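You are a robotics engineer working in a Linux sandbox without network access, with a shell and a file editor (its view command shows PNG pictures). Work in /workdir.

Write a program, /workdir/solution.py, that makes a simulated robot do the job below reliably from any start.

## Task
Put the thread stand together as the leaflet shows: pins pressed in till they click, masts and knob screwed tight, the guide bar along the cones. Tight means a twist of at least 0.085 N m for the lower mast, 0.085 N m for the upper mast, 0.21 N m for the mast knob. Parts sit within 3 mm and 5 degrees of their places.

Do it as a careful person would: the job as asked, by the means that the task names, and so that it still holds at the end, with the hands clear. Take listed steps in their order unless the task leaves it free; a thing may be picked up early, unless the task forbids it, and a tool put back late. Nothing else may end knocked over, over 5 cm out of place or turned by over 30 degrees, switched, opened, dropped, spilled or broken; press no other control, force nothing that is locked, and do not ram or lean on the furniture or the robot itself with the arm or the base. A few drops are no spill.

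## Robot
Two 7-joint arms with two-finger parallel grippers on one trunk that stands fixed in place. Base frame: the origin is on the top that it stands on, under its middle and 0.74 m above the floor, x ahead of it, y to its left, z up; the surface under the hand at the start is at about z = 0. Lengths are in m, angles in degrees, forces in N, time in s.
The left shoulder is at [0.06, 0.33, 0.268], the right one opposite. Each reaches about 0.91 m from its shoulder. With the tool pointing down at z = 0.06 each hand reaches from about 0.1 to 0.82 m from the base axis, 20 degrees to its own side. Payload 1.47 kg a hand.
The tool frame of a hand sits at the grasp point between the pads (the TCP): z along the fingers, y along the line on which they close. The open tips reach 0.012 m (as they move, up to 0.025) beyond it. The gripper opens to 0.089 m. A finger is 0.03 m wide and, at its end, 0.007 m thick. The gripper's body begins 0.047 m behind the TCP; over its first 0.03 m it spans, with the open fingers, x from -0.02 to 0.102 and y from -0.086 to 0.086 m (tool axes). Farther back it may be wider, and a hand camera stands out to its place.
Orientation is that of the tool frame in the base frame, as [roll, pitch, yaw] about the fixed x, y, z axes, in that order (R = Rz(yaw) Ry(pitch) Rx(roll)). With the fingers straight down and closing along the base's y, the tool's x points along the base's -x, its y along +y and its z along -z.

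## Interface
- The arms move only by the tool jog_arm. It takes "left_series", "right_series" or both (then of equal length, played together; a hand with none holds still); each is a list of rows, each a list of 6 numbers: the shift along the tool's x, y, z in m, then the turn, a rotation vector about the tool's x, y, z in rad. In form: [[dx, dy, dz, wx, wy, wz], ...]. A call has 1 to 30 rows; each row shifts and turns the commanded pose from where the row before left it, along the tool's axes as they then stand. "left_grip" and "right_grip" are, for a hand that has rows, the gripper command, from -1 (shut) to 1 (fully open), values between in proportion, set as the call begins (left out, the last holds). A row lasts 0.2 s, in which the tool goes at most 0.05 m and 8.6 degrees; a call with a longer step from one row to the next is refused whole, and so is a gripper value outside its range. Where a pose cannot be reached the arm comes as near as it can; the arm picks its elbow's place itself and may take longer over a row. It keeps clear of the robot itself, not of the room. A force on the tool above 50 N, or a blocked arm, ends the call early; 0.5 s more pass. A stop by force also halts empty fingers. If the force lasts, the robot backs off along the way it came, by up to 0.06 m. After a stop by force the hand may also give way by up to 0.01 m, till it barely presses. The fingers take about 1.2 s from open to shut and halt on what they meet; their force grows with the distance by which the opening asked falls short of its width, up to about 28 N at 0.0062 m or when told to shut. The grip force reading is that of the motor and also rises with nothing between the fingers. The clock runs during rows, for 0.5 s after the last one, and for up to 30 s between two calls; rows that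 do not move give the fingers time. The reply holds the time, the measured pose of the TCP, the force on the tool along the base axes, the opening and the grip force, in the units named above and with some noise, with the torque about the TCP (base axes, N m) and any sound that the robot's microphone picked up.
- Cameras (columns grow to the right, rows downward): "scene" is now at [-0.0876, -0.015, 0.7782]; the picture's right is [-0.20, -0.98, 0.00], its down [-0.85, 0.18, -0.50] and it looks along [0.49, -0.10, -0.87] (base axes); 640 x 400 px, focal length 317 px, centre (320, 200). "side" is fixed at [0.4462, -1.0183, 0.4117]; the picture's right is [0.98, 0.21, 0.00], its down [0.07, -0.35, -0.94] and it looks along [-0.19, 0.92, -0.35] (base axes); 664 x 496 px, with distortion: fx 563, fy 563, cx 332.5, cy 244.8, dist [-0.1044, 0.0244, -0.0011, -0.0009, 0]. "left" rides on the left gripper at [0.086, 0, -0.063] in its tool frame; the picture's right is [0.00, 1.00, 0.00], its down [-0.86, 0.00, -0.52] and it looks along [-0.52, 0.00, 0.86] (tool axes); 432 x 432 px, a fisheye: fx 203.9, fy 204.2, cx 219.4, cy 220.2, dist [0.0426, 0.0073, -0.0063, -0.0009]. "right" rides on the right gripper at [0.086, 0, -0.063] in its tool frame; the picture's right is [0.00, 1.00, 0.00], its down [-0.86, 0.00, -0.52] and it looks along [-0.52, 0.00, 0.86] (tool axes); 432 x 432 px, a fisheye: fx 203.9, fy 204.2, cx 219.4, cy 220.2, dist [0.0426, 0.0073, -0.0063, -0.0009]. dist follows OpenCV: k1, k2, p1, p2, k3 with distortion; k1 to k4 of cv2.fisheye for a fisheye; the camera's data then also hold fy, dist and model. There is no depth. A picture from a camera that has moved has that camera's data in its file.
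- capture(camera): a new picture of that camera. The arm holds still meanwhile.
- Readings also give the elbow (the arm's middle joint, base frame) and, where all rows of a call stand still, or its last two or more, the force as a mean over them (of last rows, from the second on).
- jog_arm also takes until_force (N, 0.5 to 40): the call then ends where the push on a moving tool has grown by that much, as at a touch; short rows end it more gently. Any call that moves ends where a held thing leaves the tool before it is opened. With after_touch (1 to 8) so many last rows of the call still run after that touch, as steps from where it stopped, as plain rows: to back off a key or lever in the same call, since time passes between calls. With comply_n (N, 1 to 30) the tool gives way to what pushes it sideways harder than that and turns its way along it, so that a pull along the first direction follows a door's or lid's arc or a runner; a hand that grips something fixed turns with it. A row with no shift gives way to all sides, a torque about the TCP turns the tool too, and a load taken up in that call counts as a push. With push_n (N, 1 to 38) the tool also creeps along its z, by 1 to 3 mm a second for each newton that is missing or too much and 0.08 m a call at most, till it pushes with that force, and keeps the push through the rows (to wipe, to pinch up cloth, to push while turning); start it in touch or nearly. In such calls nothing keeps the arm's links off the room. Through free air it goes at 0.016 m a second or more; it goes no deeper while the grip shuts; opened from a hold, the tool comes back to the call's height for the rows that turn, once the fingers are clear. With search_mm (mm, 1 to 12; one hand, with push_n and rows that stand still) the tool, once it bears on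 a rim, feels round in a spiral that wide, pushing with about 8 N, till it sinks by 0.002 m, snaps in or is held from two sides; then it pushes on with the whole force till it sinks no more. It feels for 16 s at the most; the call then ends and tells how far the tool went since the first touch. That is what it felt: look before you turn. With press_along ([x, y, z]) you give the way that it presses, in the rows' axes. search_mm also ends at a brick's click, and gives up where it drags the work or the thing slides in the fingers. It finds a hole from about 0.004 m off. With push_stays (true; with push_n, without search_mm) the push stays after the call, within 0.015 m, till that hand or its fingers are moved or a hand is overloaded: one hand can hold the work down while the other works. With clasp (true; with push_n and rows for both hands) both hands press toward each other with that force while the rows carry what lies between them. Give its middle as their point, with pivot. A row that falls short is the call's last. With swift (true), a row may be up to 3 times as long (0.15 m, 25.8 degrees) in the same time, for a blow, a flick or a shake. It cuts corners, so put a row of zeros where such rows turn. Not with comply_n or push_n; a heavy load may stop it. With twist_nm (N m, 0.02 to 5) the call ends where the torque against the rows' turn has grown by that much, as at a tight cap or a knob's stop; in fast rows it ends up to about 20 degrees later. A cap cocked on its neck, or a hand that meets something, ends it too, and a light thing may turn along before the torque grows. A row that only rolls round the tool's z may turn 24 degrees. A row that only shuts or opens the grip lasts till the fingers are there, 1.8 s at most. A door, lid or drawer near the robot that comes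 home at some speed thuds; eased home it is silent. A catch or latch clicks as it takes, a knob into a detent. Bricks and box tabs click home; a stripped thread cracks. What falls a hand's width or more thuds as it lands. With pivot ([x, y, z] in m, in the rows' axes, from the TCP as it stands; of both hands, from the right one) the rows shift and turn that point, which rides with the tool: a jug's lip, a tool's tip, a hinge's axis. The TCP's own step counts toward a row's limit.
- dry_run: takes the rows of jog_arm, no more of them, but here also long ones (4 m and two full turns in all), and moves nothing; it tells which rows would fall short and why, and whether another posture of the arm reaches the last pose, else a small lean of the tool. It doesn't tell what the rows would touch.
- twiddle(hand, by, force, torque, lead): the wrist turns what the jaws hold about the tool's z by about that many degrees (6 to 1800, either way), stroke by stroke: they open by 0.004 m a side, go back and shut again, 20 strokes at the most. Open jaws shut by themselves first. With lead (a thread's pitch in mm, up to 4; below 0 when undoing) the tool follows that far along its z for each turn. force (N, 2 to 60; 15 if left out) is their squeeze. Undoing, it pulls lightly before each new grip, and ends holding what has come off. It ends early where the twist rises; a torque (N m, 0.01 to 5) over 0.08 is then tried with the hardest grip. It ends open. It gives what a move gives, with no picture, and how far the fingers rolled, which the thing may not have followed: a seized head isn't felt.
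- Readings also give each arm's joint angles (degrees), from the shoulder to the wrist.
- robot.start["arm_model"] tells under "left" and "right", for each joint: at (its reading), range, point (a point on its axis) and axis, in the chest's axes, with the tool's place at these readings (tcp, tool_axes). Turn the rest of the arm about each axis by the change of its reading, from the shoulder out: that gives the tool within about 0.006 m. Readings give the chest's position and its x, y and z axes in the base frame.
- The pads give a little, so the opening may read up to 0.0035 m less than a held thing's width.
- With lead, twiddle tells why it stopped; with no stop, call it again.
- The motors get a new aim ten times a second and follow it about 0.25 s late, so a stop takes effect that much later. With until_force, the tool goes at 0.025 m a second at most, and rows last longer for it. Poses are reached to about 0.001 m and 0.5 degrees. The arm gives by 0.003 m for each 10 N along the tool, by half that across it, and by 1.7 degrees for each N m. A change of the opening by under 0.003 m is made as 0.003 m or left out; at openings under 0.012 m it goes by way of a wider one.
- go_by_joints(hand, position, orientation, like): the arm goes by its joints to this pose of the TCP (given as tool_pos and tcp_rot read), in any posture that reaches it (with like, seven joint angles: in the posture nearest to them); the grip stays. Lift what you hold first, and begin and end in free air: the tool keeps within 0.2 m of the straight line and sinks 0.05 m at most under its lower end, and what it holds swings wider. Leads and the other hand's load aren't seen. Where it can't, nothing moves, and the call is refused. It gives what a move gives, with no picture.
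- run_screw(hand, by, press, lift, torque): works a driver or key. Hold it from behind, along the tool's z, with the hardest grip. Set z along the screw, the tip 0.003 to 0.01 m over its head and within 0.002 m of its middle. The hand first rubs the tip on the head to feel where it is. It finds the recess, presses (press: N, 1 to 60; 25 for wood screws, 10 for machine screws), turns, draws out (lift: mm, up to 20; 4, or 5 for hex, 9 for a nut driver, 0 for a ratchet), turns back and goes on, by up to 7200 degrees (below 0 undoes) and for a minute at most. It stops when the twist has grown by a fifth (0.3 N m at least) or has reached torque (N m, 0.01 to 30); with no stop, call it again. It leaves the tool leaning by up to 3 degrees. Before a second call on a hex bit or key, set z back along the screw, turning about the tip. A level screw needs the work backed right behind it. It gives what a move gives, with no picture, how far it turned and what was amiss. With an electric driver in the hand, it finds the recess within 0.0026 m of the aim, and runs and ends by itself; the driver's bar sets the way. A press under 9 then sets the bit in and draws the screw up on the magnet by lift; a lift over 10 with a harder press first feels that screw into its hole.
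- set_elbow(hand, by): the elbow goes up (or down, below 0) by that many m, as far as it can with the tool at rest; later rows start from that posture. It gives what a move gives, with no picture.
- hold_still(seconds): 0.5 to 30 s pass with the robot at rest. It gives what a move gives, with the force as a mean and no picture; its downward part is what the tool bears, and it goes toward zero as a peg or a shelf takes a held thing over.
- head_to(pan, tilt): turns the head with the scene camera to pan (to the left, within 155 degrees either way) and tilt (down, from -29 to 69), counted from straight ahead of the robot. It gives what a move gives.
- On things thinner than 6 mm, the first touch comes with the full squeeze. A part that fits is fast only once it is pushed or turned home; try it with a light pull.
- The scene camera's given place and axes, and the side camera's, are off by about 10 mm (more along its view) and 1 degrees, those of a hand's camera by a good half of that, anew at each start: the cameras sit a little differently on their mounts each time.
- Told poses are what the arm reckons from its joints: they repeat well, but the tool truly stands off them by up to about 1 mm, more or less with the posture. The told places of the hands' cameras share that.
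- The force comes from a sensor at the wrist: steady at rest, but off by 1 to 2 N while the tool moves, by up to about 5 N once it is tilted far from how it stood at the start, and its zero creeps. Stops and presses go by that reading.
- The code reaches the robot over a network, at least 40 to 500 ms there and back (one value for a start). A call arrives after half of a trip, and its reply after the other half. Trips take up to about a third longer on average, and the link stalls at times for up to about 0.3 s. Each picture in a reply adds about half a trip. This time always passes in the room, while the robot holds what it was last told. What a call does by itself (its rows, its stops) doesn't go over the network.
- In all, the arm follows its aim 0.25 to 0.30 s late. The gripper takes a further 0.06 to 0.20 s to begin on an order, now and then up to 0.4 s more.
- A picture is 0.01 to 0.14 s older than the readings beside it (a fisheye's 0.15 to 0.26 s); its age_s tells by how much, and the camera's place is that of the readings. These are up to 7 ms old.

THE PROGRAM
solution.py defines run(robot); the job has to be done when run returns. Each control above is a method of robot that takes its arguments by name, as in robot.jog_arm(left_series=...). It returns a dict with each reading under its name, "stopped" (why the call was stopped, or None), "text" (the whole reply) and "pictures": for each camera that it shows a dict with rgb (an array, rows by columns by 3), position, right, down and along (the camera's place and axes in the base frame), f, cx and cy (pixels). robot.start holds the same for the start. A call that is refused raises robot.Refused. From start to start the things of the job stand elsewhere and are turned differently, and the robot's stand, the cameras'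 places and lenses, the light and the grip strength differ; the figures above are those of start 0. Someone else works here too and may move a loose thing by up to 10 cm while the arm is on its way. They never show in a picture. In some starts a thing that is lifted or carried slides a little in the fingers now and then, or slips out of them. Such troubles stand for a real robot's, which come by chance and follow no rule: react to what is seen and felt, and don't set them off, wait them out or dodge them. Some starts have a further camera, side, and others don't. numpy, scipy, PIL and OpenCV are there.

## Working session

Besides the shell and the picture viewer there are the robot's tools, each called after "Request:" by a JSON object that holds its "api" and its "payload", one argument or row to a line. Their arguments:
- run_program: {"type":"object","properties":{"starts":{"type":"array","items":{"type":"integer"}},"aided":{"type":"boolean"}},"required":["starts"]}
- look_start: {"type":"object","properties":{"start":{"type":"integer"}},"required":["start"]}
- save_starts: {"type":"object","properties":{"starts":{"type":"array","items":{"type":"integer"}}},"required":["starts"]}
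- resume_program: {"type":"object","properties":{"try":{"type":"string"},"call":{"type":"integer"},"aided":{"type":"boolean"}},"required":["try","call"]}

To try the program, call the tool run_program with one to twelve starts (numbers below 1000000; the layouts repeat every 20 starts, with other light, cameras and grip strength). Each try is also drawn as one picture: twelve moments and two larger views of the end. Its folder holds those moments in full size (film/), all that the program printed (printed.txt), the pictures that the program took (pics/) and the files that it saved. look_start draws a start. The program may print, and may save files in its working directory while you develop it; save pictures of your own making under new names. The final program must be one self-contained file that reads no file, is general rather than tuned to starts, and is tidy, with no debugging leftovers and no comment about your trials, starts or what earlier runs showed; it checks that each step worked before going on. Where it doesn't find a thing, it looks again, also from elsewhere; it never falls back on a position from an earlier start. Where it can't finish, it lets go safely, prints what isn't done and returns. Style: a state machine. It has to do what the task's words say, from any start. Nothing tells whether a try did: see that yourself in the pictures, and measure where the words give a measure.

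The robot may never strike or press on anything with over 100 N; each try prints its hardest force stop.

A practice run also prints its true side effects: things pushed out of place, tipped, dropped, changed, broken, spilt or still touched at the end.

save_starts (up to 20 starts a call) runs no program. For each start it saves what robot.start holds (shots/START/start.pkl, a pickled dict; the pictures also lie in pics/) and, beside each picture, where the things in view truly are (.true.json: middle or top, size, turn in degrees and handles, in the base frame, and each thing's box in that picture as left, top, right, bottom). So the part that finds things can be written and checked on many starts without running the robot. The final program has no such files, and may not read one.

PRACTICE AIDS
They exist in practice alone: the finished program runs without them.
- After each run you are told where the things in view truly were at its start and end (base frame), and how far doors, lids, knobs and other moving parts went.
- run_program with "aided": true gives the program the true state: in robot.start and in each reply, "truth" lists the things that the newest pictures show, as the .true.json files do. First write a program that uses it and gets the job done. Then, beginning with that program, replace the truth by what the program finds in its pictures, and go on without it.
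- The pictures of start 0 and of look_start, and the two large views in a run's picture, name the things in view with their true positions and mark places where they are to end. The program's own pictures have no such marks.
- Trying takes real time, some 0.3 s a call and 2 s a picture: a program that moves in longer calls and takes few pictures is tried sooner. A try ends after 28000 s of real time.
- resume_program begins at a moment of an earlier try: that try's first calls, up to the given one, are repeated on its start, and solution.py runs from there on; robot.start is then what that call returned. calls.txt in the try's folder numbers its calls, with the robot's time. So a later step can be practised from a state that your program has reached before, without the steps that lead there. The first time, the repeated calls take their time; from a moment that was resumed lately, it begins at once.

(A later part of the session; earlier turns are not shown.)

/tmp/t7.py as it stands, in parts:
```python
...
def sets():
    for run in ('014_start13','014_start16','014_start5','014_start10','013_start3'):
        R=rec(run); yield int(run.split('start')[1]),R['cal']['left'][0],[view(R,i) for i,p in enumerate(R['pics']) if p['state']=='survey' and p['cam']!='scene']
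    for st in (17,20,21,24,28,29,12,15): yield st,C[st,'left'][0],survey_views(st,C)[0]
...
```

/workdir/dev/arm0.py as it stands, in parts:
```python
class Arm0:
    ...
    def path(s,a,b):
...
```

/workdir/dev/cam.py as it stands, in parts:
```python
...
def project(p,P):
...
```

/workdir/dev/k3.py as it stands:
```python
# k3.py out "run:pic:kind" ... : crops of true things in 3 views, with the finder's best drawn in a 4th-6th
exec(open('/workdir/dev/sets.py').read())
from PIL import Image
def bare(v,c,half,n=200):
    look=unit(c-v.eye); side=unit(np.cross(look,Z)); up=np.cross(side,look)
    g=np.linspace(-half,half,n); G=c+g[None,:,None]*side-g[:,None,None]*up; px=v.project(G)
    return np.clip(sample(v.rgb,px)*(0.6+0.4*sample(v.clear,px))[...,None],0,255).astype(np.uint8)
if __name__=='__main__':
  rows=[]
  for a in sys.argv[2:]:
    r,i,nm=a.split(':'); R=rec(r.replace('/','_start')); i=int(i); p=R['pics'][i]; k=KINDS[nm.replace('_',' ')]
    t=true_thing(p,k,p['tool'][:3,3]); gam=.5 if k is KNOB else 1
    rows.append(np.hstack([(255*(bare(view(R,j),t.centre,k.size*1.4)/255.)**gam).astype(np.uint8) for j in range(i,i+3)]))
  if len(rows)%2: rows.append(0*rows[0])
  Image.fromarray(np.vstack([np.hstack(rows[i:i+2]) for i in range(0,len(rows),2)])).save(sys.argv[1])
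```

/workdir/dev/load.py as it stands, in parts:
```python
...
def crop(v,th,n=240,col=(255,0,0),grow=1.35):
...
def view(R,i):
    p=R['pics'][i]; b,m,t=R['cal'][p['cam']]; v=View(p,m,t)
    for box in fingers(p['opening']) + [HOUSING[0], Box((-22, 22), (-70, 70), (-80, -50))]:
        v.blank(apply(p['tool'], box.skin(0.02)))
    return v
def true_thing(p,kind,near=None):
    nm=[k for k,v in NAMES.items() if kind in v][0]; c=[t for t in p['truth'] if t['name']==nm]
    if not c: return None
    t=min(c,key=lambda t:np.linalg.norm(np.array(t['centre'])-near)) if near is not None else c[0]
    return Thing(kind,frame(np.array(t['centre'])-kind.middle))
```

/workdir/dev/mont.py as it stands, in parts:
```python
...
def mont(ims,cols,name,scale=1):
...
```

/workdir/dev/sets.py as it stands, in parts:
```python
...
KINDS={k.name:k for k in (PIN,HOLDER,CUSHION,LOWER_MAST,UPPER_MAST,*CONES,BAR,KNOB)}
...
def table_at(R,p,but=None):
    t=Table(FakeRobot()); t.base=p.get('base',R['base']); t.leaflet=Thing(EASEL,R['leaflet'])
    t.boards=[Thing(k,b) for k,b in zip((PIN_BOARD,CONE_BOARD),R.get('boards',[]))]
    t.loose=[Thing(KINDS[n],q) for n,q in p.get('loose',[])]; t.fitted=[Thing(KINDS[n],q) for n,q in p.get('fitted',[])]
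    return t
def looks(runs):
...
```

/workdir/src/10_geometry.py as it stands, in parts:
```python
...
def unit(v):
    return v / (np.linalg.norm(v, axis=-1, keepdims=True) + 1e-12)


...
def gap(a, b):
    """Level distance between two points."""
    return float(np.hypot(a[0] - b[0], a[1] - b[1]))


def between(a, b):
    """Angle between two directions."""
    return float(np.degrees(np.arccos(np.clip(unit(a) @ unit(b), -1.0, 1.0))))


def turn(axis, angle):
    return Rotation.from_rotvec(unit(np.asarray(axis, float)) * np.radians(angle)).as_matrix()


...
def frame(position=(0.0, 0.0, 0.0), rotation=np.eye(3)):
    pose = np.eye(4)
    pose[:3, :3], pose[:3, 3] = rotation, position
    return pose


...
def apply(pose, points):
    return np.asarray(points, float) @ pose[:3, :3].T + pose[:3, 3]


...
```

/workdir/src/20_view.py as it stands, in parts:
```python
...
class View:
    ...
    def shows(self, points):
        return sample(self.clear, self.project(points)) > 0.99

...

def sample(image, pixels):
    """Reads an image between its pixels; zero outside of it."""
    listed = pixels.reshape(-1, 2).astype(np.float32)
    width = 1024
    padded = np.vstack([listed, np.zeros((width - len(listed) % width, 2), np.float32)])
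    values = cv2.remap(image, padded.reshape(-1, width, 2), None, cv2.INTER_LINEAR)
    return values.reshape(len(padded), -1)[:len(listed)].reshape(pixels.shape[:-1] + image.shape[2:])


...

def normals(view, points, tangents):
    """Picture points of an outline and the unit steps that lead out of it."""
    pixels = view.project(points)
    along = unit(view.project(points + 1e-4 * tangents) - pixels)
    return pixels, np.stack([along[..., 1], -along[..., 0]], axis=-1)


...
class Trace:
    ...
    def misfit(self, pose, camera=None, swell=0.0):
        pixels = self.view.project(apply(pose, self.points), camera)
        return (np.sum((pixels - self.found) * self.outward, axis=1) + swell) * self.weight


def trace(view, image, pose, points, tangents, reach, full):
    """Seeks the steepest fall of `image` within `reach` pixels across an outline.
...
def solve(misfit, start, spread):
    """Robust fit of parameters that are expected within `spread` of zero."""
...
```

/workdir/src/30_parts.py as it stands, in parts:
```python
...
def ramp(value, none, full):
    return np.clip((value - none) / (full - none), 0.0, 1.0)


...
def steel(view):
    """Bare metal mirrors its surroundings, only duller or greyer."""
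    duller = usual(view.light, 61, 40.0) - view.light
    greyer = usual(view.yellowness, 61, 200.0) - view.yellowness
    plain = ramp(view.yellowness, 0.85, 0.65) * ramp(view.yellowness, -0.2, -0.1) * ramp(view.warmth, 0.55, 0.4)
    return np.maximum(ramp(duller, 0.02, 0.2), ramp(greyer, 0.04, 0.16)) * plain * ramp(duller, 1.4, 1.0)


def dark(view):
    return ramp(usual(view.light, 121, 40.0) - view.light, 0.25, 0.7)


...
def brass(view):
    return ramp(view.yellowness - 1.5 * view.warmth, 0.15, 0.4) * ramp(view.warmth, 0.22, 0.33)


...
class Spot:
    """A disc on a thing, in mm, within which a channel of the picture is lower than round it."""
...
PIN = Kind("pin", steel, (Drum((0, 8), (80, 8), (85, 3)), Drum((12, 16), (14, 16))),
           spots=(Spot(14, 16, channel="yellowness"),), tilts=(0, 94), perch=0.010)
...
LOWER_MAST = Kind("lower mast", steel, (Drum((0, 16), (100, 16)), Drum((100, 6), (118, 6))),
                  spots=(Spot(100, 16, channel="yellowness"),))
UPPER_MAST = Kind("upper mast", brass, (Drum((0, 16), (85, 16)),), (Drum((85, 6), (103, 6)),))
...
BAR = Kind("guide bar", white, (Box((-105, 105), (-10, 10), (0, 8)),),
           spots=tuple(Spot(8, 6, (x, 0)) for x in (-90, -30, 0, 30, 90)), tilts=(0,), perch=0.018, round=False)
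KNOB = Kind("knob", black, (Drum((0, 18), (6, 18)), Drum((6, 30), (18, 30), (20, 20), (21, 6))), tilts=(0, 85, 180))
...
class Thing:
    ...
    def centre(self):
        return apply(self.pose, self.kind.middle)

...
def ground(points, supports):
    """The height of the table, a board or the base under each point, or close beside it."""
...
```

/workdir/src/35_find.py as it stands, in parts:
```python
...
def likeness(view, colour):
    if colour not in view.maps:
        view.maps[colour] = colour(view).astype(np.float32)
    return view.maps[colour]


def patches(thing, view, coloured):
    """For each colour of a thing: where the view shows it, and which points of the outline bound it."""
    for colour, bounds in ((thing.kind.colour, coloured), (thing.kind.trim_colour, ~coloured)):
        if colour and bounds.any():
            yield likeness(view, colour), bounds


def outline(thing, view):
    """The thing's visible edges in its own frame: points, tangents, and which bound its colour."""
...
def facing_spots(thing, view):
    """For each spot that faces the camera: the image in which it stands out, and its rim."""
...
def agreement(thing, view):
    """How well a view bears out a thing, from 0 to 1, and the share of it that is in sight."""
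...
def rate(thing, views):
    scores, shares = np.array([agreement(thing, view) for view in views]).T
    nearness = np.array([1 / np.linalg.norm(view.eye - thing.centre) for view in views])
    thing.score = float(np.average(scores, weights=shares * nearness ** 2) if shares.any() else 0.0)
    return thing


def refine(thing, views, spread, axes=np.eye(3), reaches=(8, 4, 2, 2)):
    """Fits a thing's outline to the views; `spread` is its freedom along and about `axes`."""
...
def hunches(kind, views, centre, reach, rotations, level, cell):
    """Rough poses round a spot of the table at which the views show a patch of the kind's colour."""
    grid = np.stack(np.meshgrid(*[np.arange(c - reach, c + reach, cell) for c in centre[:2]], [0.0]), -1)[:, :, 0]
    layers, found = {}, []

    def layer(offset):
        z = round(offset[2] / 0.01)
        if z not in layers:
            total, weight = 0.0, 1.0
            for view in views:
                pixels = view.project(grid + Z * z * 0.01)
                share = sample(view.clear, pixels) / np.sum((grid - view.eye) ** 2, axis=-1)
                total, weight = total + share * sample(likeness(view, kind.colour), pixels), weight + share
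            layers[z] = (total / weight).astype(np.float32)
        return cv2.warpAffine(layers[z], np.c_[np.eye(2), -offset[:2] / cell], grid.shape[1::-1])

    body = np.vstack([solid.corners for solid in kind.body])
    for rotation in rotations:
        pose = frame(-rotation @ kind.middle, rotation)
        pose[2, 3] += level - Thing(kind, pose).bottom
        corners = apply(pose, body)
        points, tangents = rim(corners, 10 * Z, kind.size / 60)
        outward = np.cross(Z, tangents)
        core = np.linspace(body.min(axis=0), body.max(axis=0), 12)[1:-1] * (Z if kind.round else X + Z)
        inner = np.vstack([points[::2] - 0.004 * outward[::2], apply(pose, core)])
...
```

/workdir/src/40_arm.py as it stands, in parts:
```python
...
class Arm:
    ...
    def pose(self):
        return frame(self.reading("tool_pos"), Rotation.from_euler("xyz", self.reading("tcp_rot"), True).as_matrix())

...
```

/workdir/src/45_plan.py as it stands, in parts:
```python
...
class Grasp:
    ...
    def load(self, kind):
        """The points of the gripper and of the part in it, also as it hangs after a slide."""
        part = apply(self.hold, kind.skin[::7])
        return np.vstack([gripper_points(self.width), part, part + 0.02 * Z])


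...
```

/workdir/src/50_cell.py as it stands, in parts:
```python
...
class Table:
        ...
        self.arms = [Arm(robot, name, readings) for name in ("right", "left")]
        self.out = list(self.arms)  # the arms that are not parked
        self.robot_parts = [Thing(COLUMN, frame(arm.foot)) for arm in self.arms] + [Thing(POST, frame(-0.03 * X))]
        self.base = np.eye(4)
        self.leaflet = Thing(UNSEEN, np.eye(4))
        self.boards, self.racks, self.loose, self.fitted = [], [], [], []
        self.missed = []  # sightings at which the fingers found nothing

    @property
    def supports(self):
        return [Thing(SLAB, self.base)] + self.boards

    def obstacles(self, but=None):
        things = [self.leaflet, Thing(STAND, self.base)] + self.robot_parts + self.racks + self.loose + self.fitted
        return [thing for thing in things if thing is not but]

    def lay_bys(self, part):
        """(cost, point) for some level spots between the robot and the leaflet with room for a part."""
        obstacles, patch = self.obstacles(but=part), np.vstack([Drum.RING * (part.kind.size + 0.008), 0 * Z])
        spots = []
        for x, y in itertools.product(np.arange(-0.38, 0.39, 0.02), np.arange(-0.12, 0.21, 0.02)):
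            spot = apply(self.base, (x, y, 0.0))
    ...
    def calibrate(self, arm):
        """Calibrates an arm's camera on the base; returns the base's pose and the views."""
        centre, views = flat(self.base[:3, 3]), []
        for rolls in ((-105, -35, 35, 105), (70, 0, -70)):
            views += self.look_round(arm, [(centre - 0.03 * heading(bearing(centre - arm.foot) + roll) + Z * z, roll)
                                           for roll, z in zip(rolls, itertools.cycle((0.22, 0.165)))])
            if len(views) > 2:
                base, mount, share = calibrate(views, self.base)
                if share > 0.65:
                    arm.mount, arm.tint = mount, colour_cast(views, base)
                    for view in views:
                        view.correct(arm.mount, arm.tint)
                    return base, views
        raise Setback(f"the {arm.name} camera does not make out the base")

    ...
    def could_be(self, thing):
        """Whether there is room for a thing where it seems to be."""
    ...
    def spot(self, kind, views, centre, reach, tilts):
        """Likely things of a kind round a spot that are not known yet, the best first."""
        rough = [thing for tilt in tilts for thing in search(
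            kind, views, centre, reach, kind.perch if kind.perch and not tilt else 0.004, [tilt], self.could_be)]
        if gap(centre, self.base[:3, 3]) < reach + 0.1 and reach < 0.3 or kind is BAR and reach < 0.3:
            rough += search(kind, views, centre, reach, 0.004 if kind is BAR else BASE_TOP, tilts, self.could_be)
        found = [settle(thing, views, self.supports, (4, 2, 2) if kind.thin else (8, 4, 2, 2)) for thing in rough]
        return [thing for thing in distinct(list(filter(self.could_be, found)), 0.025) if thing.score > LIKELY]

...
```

View /tmp/a.png

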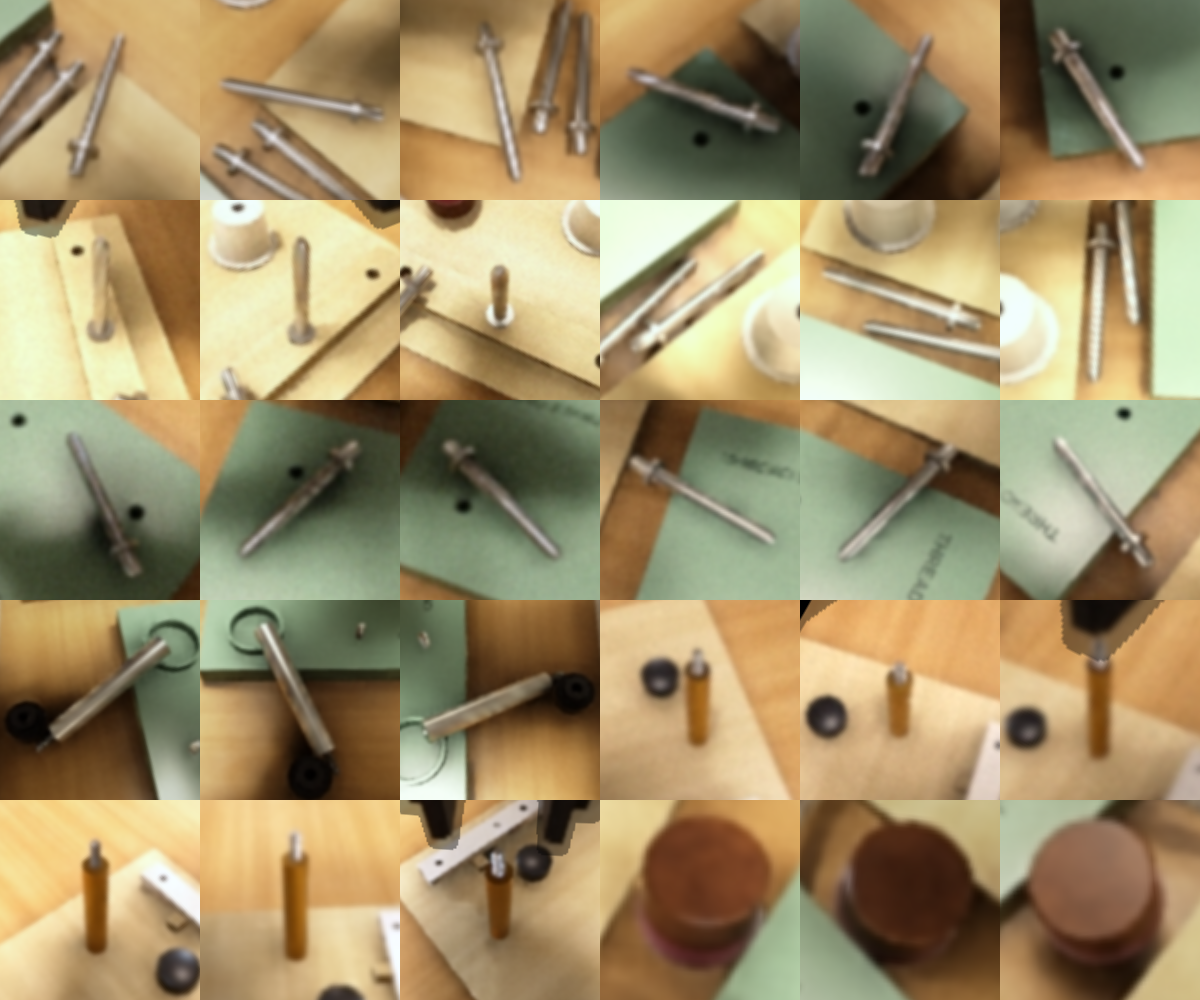

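```bash
cd /workdir && cat > dev/label.py <<'E'
# builds dev/labels.pkl: {(run, first pic): [(kindname, true pose)]} for the recorded looks
exec(open('/workdir/dev/k3.py').read().split("if __name__")[0])
def edges(th,V):
    s=[]
    for v in V:
        p,t,c=outline(th,v); tr=trace(v,v.colours,th.pose,p,t,2,8.0); r=tr.misfit(th.pose)/(tr.weight+1e-9)
        s.append(np.mean(tr.weight*np.exp(-(r/1.0)**2)))
    return np.mean(s)
L={}; memo={}; tiles=[]
for run,R,g,st,point,T,tb in looks(sys.argv[2:]):
    if point[2]>.2: continue
    V=[view(R,i) for i in g]; k=st.kind
    for t in T:
        key=(run,k.name,tuple(t['centre']))
        if key in memo: continue
        C=[]
        for az in range(0,360,4) if t['tilt']%180 or k is BAR else [0]:
            rot=turn(Z,az)@turn(Y,t['tilt']%180 if k is BAR else t['tilt']); C.append(Thing(k,frame(t['centre'],rot)@frame(-k.middle)))
        C=sorted(C,key=lambda c:-edges(c,V))[:6]
        C=[refine(c,V,[.001,.001,.001,1,1,3],reaches=(3,2,2)) for c in C]; b=max(C,key=lambda c:edges(c,V)); memo[key]=b.pose
        if t['tilt']%180: tiles.append(crop(V[1],b,130,grow=1.1))
pickle.dump((memo,tiles),open(sys.argv[1],'wb'))
E
(python3 dev/label.py /tmp/l1.pkl 019_start22 019_start27 019_start29 019_start31 & python3 dev/label.py /tmp/l2.pkl 019_start34 019_start38 019_start24 019_start28; wait); python3 - <<'E'
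import pickle,sys
sys.path.insert(0,'/workdir/dev'); from mont import mont
a,b=[pickle.load(open('/tmp/l%d.pkl'%i,'rb')) for i in (1,2)]
pickle.dump({**a[0],**b[0]},open('/workdir/dev/labels.pkl','wb')); print(len(a[0])+len(b[0])); mont(a[1]+b[1],11,'/tmp/a.png')
E
```

```text
89
```

View /tmp/a.png

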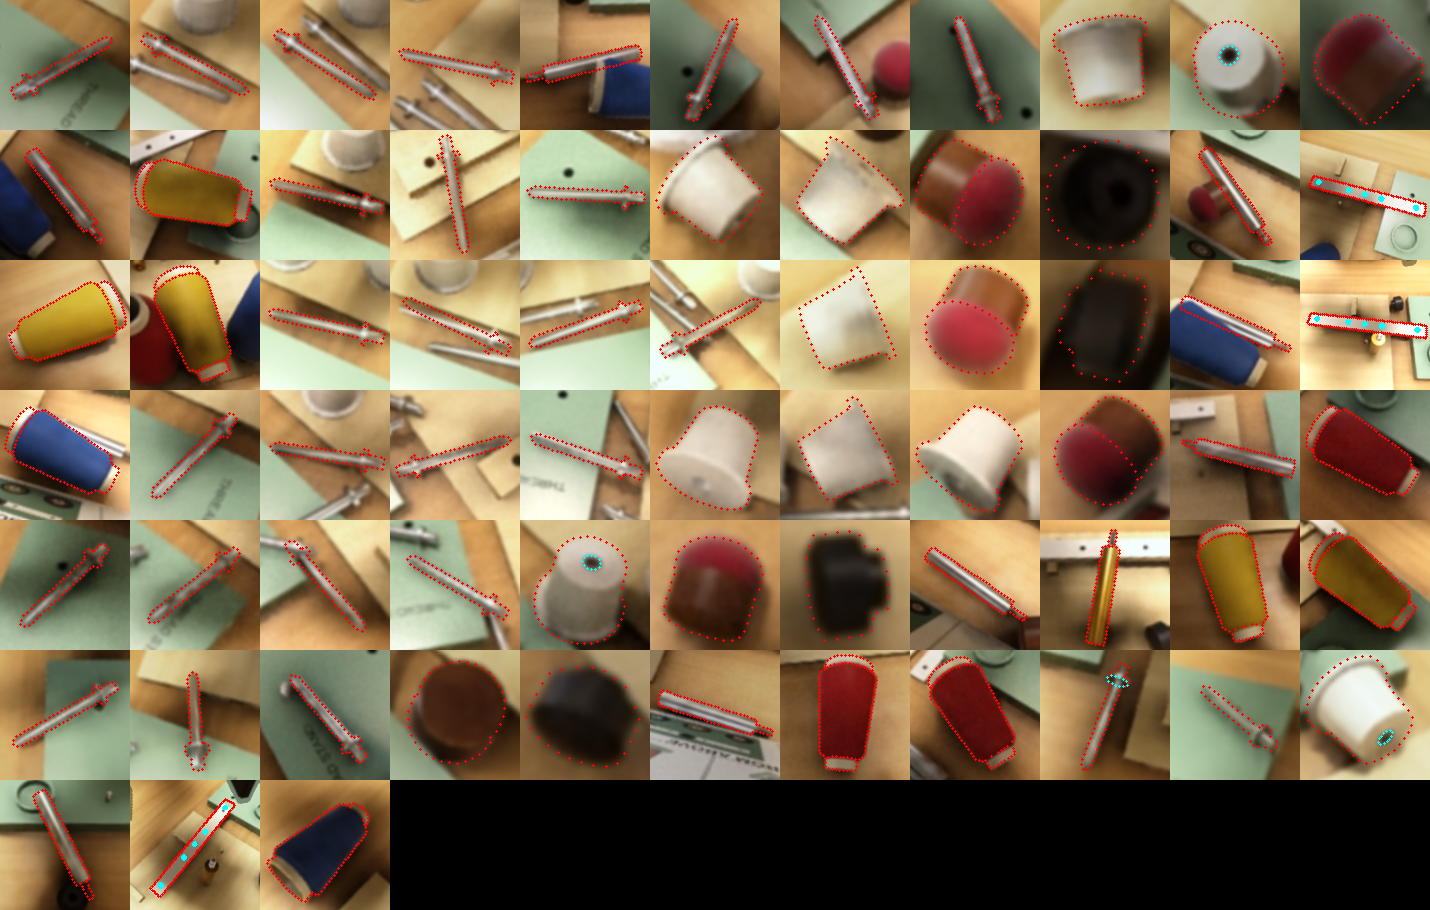

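```bash
cd /workdir && cat > dev/stats.py <<'E'
exec(open('/workdir/dev/k3.py').read().split("if __name")[0])
import collections
LB=pickle.load(open('/workdir/dev/labels.pkl','rb')); D=collections.defaultdict(list)
def px(v,P):
    P=P[v.shows(P)]; q=v.project(P); return np.c_[sample(v.warmth,q),sample(v.yellowness,q),sample(v.light,q)] if len(P) else np.zeros((0,3))
def inner(th,v):
    k=th.kind; d=k.body[0]; c=apply(th.pose,np.outer(np.linspace(d.z[0]+.015,d.z[-1]-.008,14),Z)); s=unit(np.cross(th.pose[:3,2],th.centre-v.eye))
    return np.vstack([c+s*d.r[0]*f for f in (-.5,0,.5)])
for r in (22,27,29,31,34,38,24,28):
    run='019_start%d'%r; R=rec(run); tb=table_at(R,R['pics'][20])
    for i,p in enumerate(R['pics']):
        if 'tool' not in p or i>18 and i%2: continue
        v=view(R,i)
        for t in p['truth']:
            for k in (PIN,LOWER_MAST,UPPER_MAST):
                if k in NAMES.get(t['name'],[]) and gap(t['centre'],p['tool'][:3,3])<.2 and t['centre'][2]<.1:
                    q=LB.get((run,k.name,tuple(t['centre'])))
                    if t['tilt']==0: D[k.name+' up'].append(px(v,inner(Thing(k,frame(t['centre']-k.middle)),v)))
                    elif q is not None: D[('steel' if k is not UPPER_MAST else 'brass')+' lying'].append(px(v,inner(Thing(k,q),v)))
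        if i<18:
            G=apply(tb.base,np.c_[np.random.uniform(-.5,.5,300),np.random.uniform(-.12,.2,300),np.zeros(300)]); G[:,2]=ground(G,tb.supports)
            for n,z in (('table',0),('board',.008),('base',.02)): D[n].append(px(v,G[np.isclose(G[:,2],z)]))
D={k:np.vstack(x) for k,x in D.items()}; pickle.dump(D,open('/tmp/D.pkl','wb'))
T=[]
def H(a): 
    h=np.histogram2d(a[:,1],a[:,0],bins=(150,150),range=((-.3,2.2),(-.4,1.1)))[0][::-1]; h=cv2.GaussianBlur(h,(0,0),.8); return np.sqrt(h/h.max())
bg=np.maximum.reduce([H(D[n]) for n in ('table','board','base')])
for k in ('steel lying','pin up','lower mast up','upper mast up','brass lying'):
    im=cv2.resize((255*np.dstack([H(D[k]),bg,bg])).astype(np.uint8),(300,500))
    for w in (0,.5): im[:,int((w+.4)/1.5*300)]=90
    for y in (0,.5,1,1.5): im[int((2.2-y)/2.5*500)]=90
    cv2.putText(im,k,(5,15),0,.5,(255,255,255)); T.append(im)
mont(T,5,'/tmp/a.png')
E
python3 dev/stats.py
```

```text
(no output)
```

View /tmp/a.png

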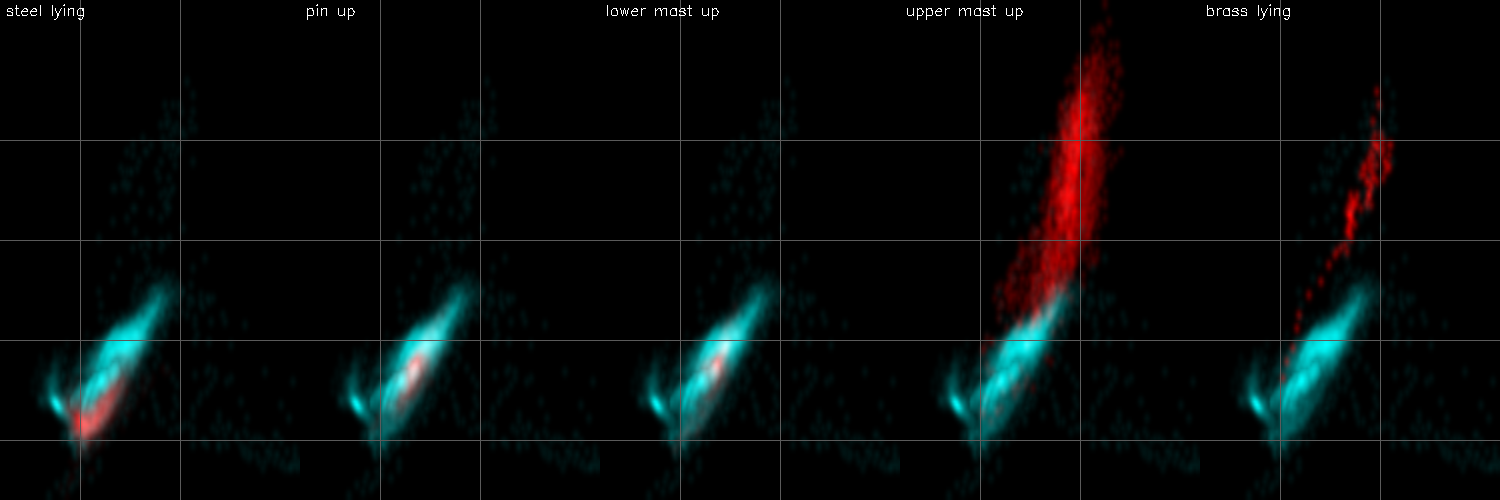

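```bash
cd /workdir && cat > /tmp/q.py <<'E'
exec(open('/workdir/dev/stats.py').read().split("for r in (22")[0])
for r in (22,27,29,31,34,38,24,28):
    run='019_start%d'%r; R=rec(run); tb=table_at(R,R['pics'][20]); A=[]; S=[]; B={0:[],.008:[]}
    for i,p in enumerate(R['pics'][:19]):
        if 'tool' not in p: continue
        v=view(R,i); t=true_thing(p,UPPER_MAST)
        if t and gap(t.centre,v.eye)<.3:
            A.append(px(v,inner(t,v))); S.append(agreement(t,v)[0])
            G=t.centre+np.c_[np.random.uniform(-.15,.15,(300,2)),np.zeros(300)]; G[:,2]=ground(G,tb.supports)
            for z in B: B[z].append(px(v,G[np.isclose(G[:,2],z)]))
    print(r,'brass',np.median(np.vstack(A),0),'table',np.median(np.vstack(B[0]),0),'board',np.median(np.vstack(B[.008]),0),np.array(S),R['cal']['right'][2])
E
python3 /tmp/q.py
```

```text
22 brass [0.48 1.24 4.69] table [0.24 0.46 5.23] board [0.17 0.3  5.18] [0.48 0.87 0.8  0.7  0.75] [1.04 1.   1.06]
27 brass [0.41 1.13 4.92] table [0.22 0.43 5.31] board [0.14 0.29 5.3 ] [0.31 0.51 0.59 0.62 0.66] [0.97 1.   1.07]
29 brass [0.43 1.26 4.84] table [0.25 0.49 5.15] board [0.13 0.28 5.24] [0.63 0.91 0.92 0.82 0.76] [1.02 1.   1.  ]
31 brass [0.45 1.34 4.99] table [0.17 0.43 5.47] board [0.12 0.29 5.42] [0.94 0.97 0.28 0.88 0.88] [1.01 1.   1.02]
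34 brass [0.49 1.07 4.59] table [0.28 0.44 5.24] board [0.18 0.3  5.2 ] [0.57 0.48 0.32 0.46 0.4 ] [1.04 1.   0.92]
38 brass [0.45 1.33 4.7 ] table [0.29 0.53 5.2 ] board [0.14 0.31 5.36] [0.46 0.84 0.83 0.7  0.72] [0.96 1.   1.04]
24 brass [0.44 1.21 4.81] table [0.17 0.42 5.27] board [0.13 0.31 5.17] [0.8  0.89 0.27 0.68 0.72] [1.02 1.   0.99]
28 brass [0.4  1.2  4.94] table [0.14 0.47 5.35] board [0.1  0.33 5.31] [0.58 0.63 0.57 0.91 0.72] [0.96 1.   0.97]
```

```bash
cd /workdir && cat > dev/sub.py <<'E'
def sub(f,a,b,n=1):
    f='/workdir/'+f; s=open(f).read(); assert s.count(a)>=1,(f,a); open(f,'w').write(s.replace(a,b) if n==0 else s.replace(a,b,n))
E
mkdir -p bak && cp -r src bak/src_ctx5a && python3 - <<'E'
exec(open('dev/sub.py').read())
sub('src/30_parts.py','''def dark(view):''','''def grey(view):
    """Steel that lies mirrors the ceiling."""
    return (ramp(view.yellowness - 0.8 * view.warmth, 0.2, 0.1) * ramp(view.yellowness, -0.2, -0.1)
            * ramp(view.warmth, 0.35, 0.2))


def dark(view):''')
sub('src/30_parts.py','"""Bare metal mirrors its surroundings, only duller or greyer."""','"""Steel that stands mirrors the table, only duller or greyer."""')
sub('src/30_parts.py','ramp(view.yellowness - 1.5 * view.warmth, 0.15, 0.4) * ramp(view.warmth, 0.22, 0.33)','ramp(view.yellowness - view.warmth, 0.3, 0.52) * ramp(view.warmth, 0.15, 0.28)')
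sub('src/30_parts.py','''    @property
    def bottom(self):''','''    @property
    def colour(self):
        return grey if self.kind.colour is steel and self.lying else self.kind.colour

    @property
    def bottom(self):''')
sub('src/35_find.py','((thing.kind.colour, coloured),','((thing.colour, coloured),')
sub('src/35_find.py','''    layers, found = {}, []
''','''    colours = list(filter(None, (Thing(kind, frame(rotation=rotations[0])).colour, kind.trim_colour)))
    images = [np.max([likeness(view, colour) for colour in colours], axis=0) for view in views]
    layers, found = {}, []
''')
sub('src/35_find.py','''            for view in views:
                pixels = view.project(grid''','''            for view, image in zip(views, images):
                pixels = view.project(grid''')
sub('src/35_find.py','sample(likeness(view, kind.colour), pixels)','sample(image, pixels)')
sub('src/35_find.py','body = np.vstack([solid.corners for solid in kind.body])','body = np.vstack([solid.corners for solid in (kind.solids if kind.trim_colour else kind.body)])')
sub('src/50_cell.py','''        if gap(centre, self.base[:3, 3]) < reach + 0.1 and reach < 0.3 or kind is BAR and reach < 0.3:
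''','''        if reach < 0.3:
''')
E
cat > dev/cands.py <<'E'
# caches all settled candidates of the recorded looks: cands.py OUT KINDS RUNS...
exec(open('/workdir/dev/sets.py').read())
LB=pickle.load(open('/workdir/dev/labels.pkl','rb')); out=[]; got=[]
_settle=settle
def settle(*a,**k): got.append(_settle(*a,**k)); return got[-1]
for run,R,g,st,point,T,tb in looks(['019_start'+r for r in sys.argv[3:]]):
    if sys.argv[2]!='all' and not any(st.kind.name.endswith(k) for k in sys.argv[2].split(',')): continue
    if not T and point[2]>.2: continue
    V=[view(R,i) for i in g]; got.clear(); tb.spot(st.kind,V,point,point[2]*.95,st.kind.tilts)
    TP=[q for (r,n,c),q in LB.items() if r==run and n==st.kind.name and any(gap(c,t['centre'])<.0025 for t in T)]
    out.append(dict(run=run,g=g,kind=st.kind.name,h=point[2],true=TP,T=[t['centre'] for t in T],c=[(x.pose,x.score) for x in got if tb.could_be(x)]))
pickle.dump(out,open(sys.argv[1],'wb'))
E
cat > dev/rep.py <<'E'
exec(open('/workdir/dev/sets.py').read())
def label(th,L):
    for q in L['true']:
        t=Thing(th.kind,q); ax=0 if th.kind is BAR else 2; a=between(th.pose[:3,ax],q[:3,ax])
        if th.kind is BAR: a=min(a,180-a)
        if gap(t.centre,th.centre)<.004 and abs(t.centre[2]-th.centre[2])<.008 and a<16: return 0
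    return 1 if any(gap(c,th.centre)<.035 for c in L['T']) else 2
def report(LL,verbose=True):
    import collections; M=collections.defaultdict(list)
    for L in LL:
        if not L['true']: continue
        k=KINDS[L['kind']]; b=[0,0,0]
        for q,s in L['c']: l=label(Thing(k,q),L); b[l]=max(b[l],s)
        hi=L['h']>.2
        if hi: b=[max(b[:2]),0,b[2]]
        M[L['kind'].split()[-1] if 'cone' in L['kind'] else L['kind'],hi].append((b,L['run'][-2:]+':%d'%L['g'][0]))
    for key in sorted(M):
        B=np.array([b for b,_ in M[key]]); m=B[:,0]-B[:,1:].max(1)
        print('%-10s %s n%d true %.2f/%.2f false %.2f margin %.2f'%(key[0],'hi' if key[1] else 'lo',len(B),B[B[:,0]>0,0].min(),np.median(B[:,0]),B[:,2].max(),np.median(m)),' '.join('%s(%d,%d,%d)'%(n,*(100*np.array(b))) for (b,n),x in zip(M[key],m) if x<.03) if verbose else (m<.03).sum())
if __name__=='__main__': report([L for f in sys.argv[1:] for L in pickle.load(open(f,'rb'))])
E
cat > dev/cands.sh <<'E'
#!/bin/bash
cd /workdir; export OMP_NUM_THREADS=1 OPENBLAS_NUM_THREADS=1
python3 dev/cands.py /tmp/c1.pkl $1 22 27 29 31 & python3 dev/cands.py /tmp/c2.pkl $1 34 38 24 28; wait; python3 dev/rep.py /tmp/c1.pkl /tmp/c2.pkl
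E
chmod +x dev/cands.sh; time dev/cands.sh all
```

```text
cone       lo n10 true 0.60/0.79 false 0.17 margin 0.25 
cone       hi n6 true 0.53/0.84 false 0.08 margin 0.77 
guide bar  lo n4 true 0.83/0.96 false 0.70 margin 0.27 
guide bar  hi n4 true 0.89/0.90 false 0.67 margin 0.24 
holder     lo n11 true 0.59/0.87 false 0.38 margin 0.37 
holder     hi n11 true 0.77/0.83 false 0.42 margin 0.50 
knob       lo n14 true 0.56/0.70 false 0.42 margin -0.05 22:53(77,82,19) 22:61(70,73,16) 29:67(75,81,28) 29:75(0,82,10) 31:67(76,81,24) 31:75(60,59,21) 38:67(70,81,20) 38:75(55,60,31) 24:53(63,61,27) 24:61(83,88,26) 28:53(69,78,26) 28:61(58,78,16)
knob       hi n6 true 0.59/0.79 false 0.37 margin 0.47 
lower mast lo n8 true 0.63/0.74 false 0.69 margin 0.10 
lower mast hi n8 true 0.28/0.77 false 0.77 margin 0.17 34:72(28,0,76)
pin        lo n24 true 0.66/0.73 false 0.64 margin 0.10 29:32(0,53,64) 28:30(69,71,62)
pin        hi n23 true 0.59/0.73 false 0.80 margin 0.08 34:28(72,0,71) 38:20(69,0,75) 24:28(71,0,79) 28:18(59,0,57) 28:26(76,0,75)
pincushion lo n7 true 0.34/0.84 false 0.11 margin 0.27 
pincushion hi n6 true 0.41/0.77 false 0.36 margin 0.46 
upper mast lo n5 true 0.80/0.84 false 0.28 margin 0.57 
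upper mast hi n5 true 0.63/0.69 false 0.39 margin 0.44 
real	7m51.124s
user	15m0.113s
sys	0m0.405s
```

```bash
cd /workdir && cat > dev/feats.py <<'E'
exec(open('/workdir/dev/rep.py').read().split("if __name")[0])
def feats(thing,view):
    def across(image, points, tangents, reach):
        pixels, outward = normals(view, apply(thing.pose, points), tangents @ thing.pose[:3, :3].T)
        seen = sample(view.clear, pixels + 3 * outward) * sample(view.clear, pixels - 3 * outward) > 0.99
        sideways = outward[:, ::-1] * [1, -1]
        return [sample(image, pixels + step) for step in (-reach * outward, reach * outward, -reach * sideways, reach * sideways)] + [seen]
    points, tangents, coloured = outline(thing, view)
    inner, outer, before, behind, seen = across(view.colours, points, tangents, 1.5)
    if seen.mean() < 0.3 or not (seen & coloured).any(): return None
    change = np.linalg.norm(inner - outer, axis=1) - np.linalg.norm(before - behind, axis=1)
    F=dict(e=change / (inner[:, 2] + outer[:, 2] + 1.0),seen=seen,points=points,tangents=tangents,w=seen.mean()/np.sum((view.eye-thing.centre)**2))
    tr=trace(view,view.colours,thing.pose,points,tangents,3,5.); px=view.project(apply(thing.pose,points))
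    F['off']=np.sum((tr.found-px)*tr.outward,axis=1); F['n']=tr.outward
    depth = max(2.2, 0.09 * view.focal[0] * min(thing.kind.girth, 0.03) / np.linalg.norm(view.eye - thing.centre))
    F['col']=[(*across(image, points, tangents, depth)[:2],bounds) for image, bounds in patches(thing, view, coloured)]
    spots = [across(*spot, 1.5) for spot in facing_spots(thing, view)]
    F['spots']=[(inner - outer)[shown] for inner, outer, _, _, shown in spots if shown.any()]
    return F
KN=KNOB.spots
LL=pickle.load(open(sys.argv[1],'rb')); last=None
for L in LL:
    R=rec(L['run']); V=[view(R,i) for i in L['g']]; k=KINDS[L['kind']]; L['f']=[]
    if last!=L['run']: B=[view(R,i) for i in range(19) if 'tool' in R['pics'][i] and R['pics'][i]['state']=='survey']; last=L['run']
    L['c']=[c for c in L['c'] if c[1]>.27]
    for q,s in L['c']:
        th=Thing(k,q); KNOB.spots=KN; pen=rate(th,V).score-s; KNOB.spots=(Spot(0,6,side=-1),)
        L['f'].append(dict(pen=pen,now=[feats(th,v) for v in V],before=[feats(th,v) for v in sorted(B,key=lambda v:gap(v.eye,th.centre))[:4]]))
pickle.dump(LL,open(sys.argv[1]+'f','wb'))
E
export OMP_NUM_THREADS=1; time (python3 dev/feats.py /tmp/c1.pkl & python3 dev/feats.py /tmp/c2.pkl; wait)
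cat > /tmp/tune.py <<'E'
exec(open('/workdir/dev/rep.py').read().split("if __name")[0])
LL=[L for f in (1,2) for L in pickle.load(open('/tmp/c%d.pklf'%f,'rb'))]
def agree(F,k,sig=.9,spot=0,out=.7,detail=0,mix=0):
    s=F['seen']; e=ramp(F['e'],0,.12)*s; A=np.c_[F['n'],np.ones(len(e))]; r=F['off']; w=e
    for _ in range(2):
        r=F['off']-A@np.linalg.solve((A.T*w)@A+.15*len(e)*np.diag([.5,.5,.5]),(A.T*w)@F['off']); w=e*np.exp(-(r/sig)**2)
    W=s*1.
    if detail and k.thin: W=W*(1+detail*((np.abs(F['tangents'][:,2])<.9)|(np.abs(np.hypot(*F['points'][:,:2].T)-k.girth/2)>.001)))
    m=[np.average(w*(1-mix)+mix*e,weights=W)]
    m+=[.02+.98*np.average(i*(1-out*o),weights=W*b) for i,o,b in F['col'] if (s&b).any()]
    sp=[ramp(x,0,.1).mean() for x in F['spots']]
    if sp and not spot: m.append(.2+.8*np.mean(sp))
    return np.prod(m)**(1/len(m))*((1-spot+(spot+.12)*np.mean(sp)) if sp and spot else 1)
def run(before=0,verbose=True,**o):
    print('==',before,o)
    for L in LL:
        k=KINDS[L['kind']]
        def rt(FF): FF=[F for F in FF if F]; return np.average([agree(F,k,**o) for F in FF],weights=[F['w'] for F in FF]) if FF else 0
        L['c']=[(q,rt(f['now'])-f['pen']-(before*max(0,rt(f['before'])-.25) if before and k.thin and Thing(k,q).lying else 0)) for (q,_),f in zip(L['c'],L['f'])]
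    report(LL,verbose)
E
cat > /tmp/q.py <<'E'
exec(open('/tmp/tune.py').read())
run(sig=.9); run(sig=.6,spot=.45,detail=3,before=1)
E
python3 /tmp/q.py
```

```text
== 0 {'sig': 0.9}
cone       lo n10 true 0.55/0.71 false 0.00 margin 0.30 
cone       hi n6 true 0.44/0.74 false 0.00 margin 0.74 
guide bar  lo n4 true 0.81/0.92 false 0.68 margin 0.25 
guide bar  hi n4 true 0.87/0.88 false 0.66 margin 0.24 
holder     lo n11 true 0.45/0.83 false 0.30 margin 0.47 
holder     hi n11 true 0.74/0.78 false 0.36 margin 0.55 
knob       lo n14 true 0.44/0.68 false 0.31 margin 0.12 22:61(53,51,0) 29:75(0,62,0) 31:75(43,42,0) 24:61(85,84,0)
knob       hi n6 true 0.54/0.72 false 0.36 margin 0.47 
lower mast lo n8 true 0.49/0.64 false 0.58 margin 0.09 
lower mast hi n8 true 0.21/0.68 false 0.62 margin 0.20 34:72(21,0,62) 24:65(50,0,47)
pin        lo n24 true 0.50/0.60 false 0.60 margin 0.08 29:32(0,38,51) 31:32(57,55,32) 38:32(50,49,29) 38:40(58,57,29) 24:32(50,53,29) 28:30(61,62,60)
pin        hi n23 true 0.56/0.64 false 0.74 margin 0.06 29:20(67,0,64) 29:36(66,0,64) 34:28(62,0,65) 34:36(72,0,71) 38:20(59,0,66) 24:20(58,0,59) 24:28(59,0,73) 28:26(70,0,70)
pincushion lo n7 true 0.31/0.77 false 0.00 margin 0.30 
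pincushion hi n6 true 0.36/0.72 false 0.25 margin 0.61 
upper mast lo n5 true 0.72/0.75 false 0.19 margin 0.52 
upper mast hi n5 true 0.60/0.66 false 0.32 margin 0.59 
== 1 {'sig': 0.6, 'spot': 0.45, 'detail': 3}
cone       lo n10 true 0.51/0.65 false 0.00 margin 0.32 
cone       hi n6 true 0.40/0.69 false 0.00 margin 0.69 
guide bar  lo n4 true 0.79/0.95 false 0.58 margin 0.38 
guide bar  hi n4 true 0.88/0.91 false 0.57 margin 0.36 
holder     lo n11 true 0.39/0.83 false 0.17 margin 0.55 
holder     hi n11 true 0.69/0.75 false 0.27 margin 0.65 
knob       lo n14 true 0.37/0.66 false 0.27 margin 0.17 22:61(37,43,0) 29:75(0,55,0) 31:75(37,37,0)
knob       hi n6 true 0.46/0.66 false 0.28 margin 0.43 
lower mast lo n8 true 0.38/0.57 false 0.30 margin 0.15 
lower mast hi n8 true 0.06/0.52 false 0.36 margin 0.22 34:72(6,0,34)
pin        lo n24 true 0.35/0.46 false 0.47 margin 0.11 29:32(0,29,35) 28:30(46,40,46)
pin        hi n23 true 0.40/0.47 false 0.42 margin 0.19 
pincushion lo n7 true 0.30/0.71 false 0.00 margin 0.30 
pincushion hi n6 true 0.34/0.68 false 0.22 margin 0.60 
upper mast lo n5 true 0.63/0.65 false 0.17 margin 0.50 
upper mast hi n5 true 0.48/0.57 false 0.29 margin 0.48 
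real	0m32.514s
user	1m0.557s
sys	0m1.436s
```

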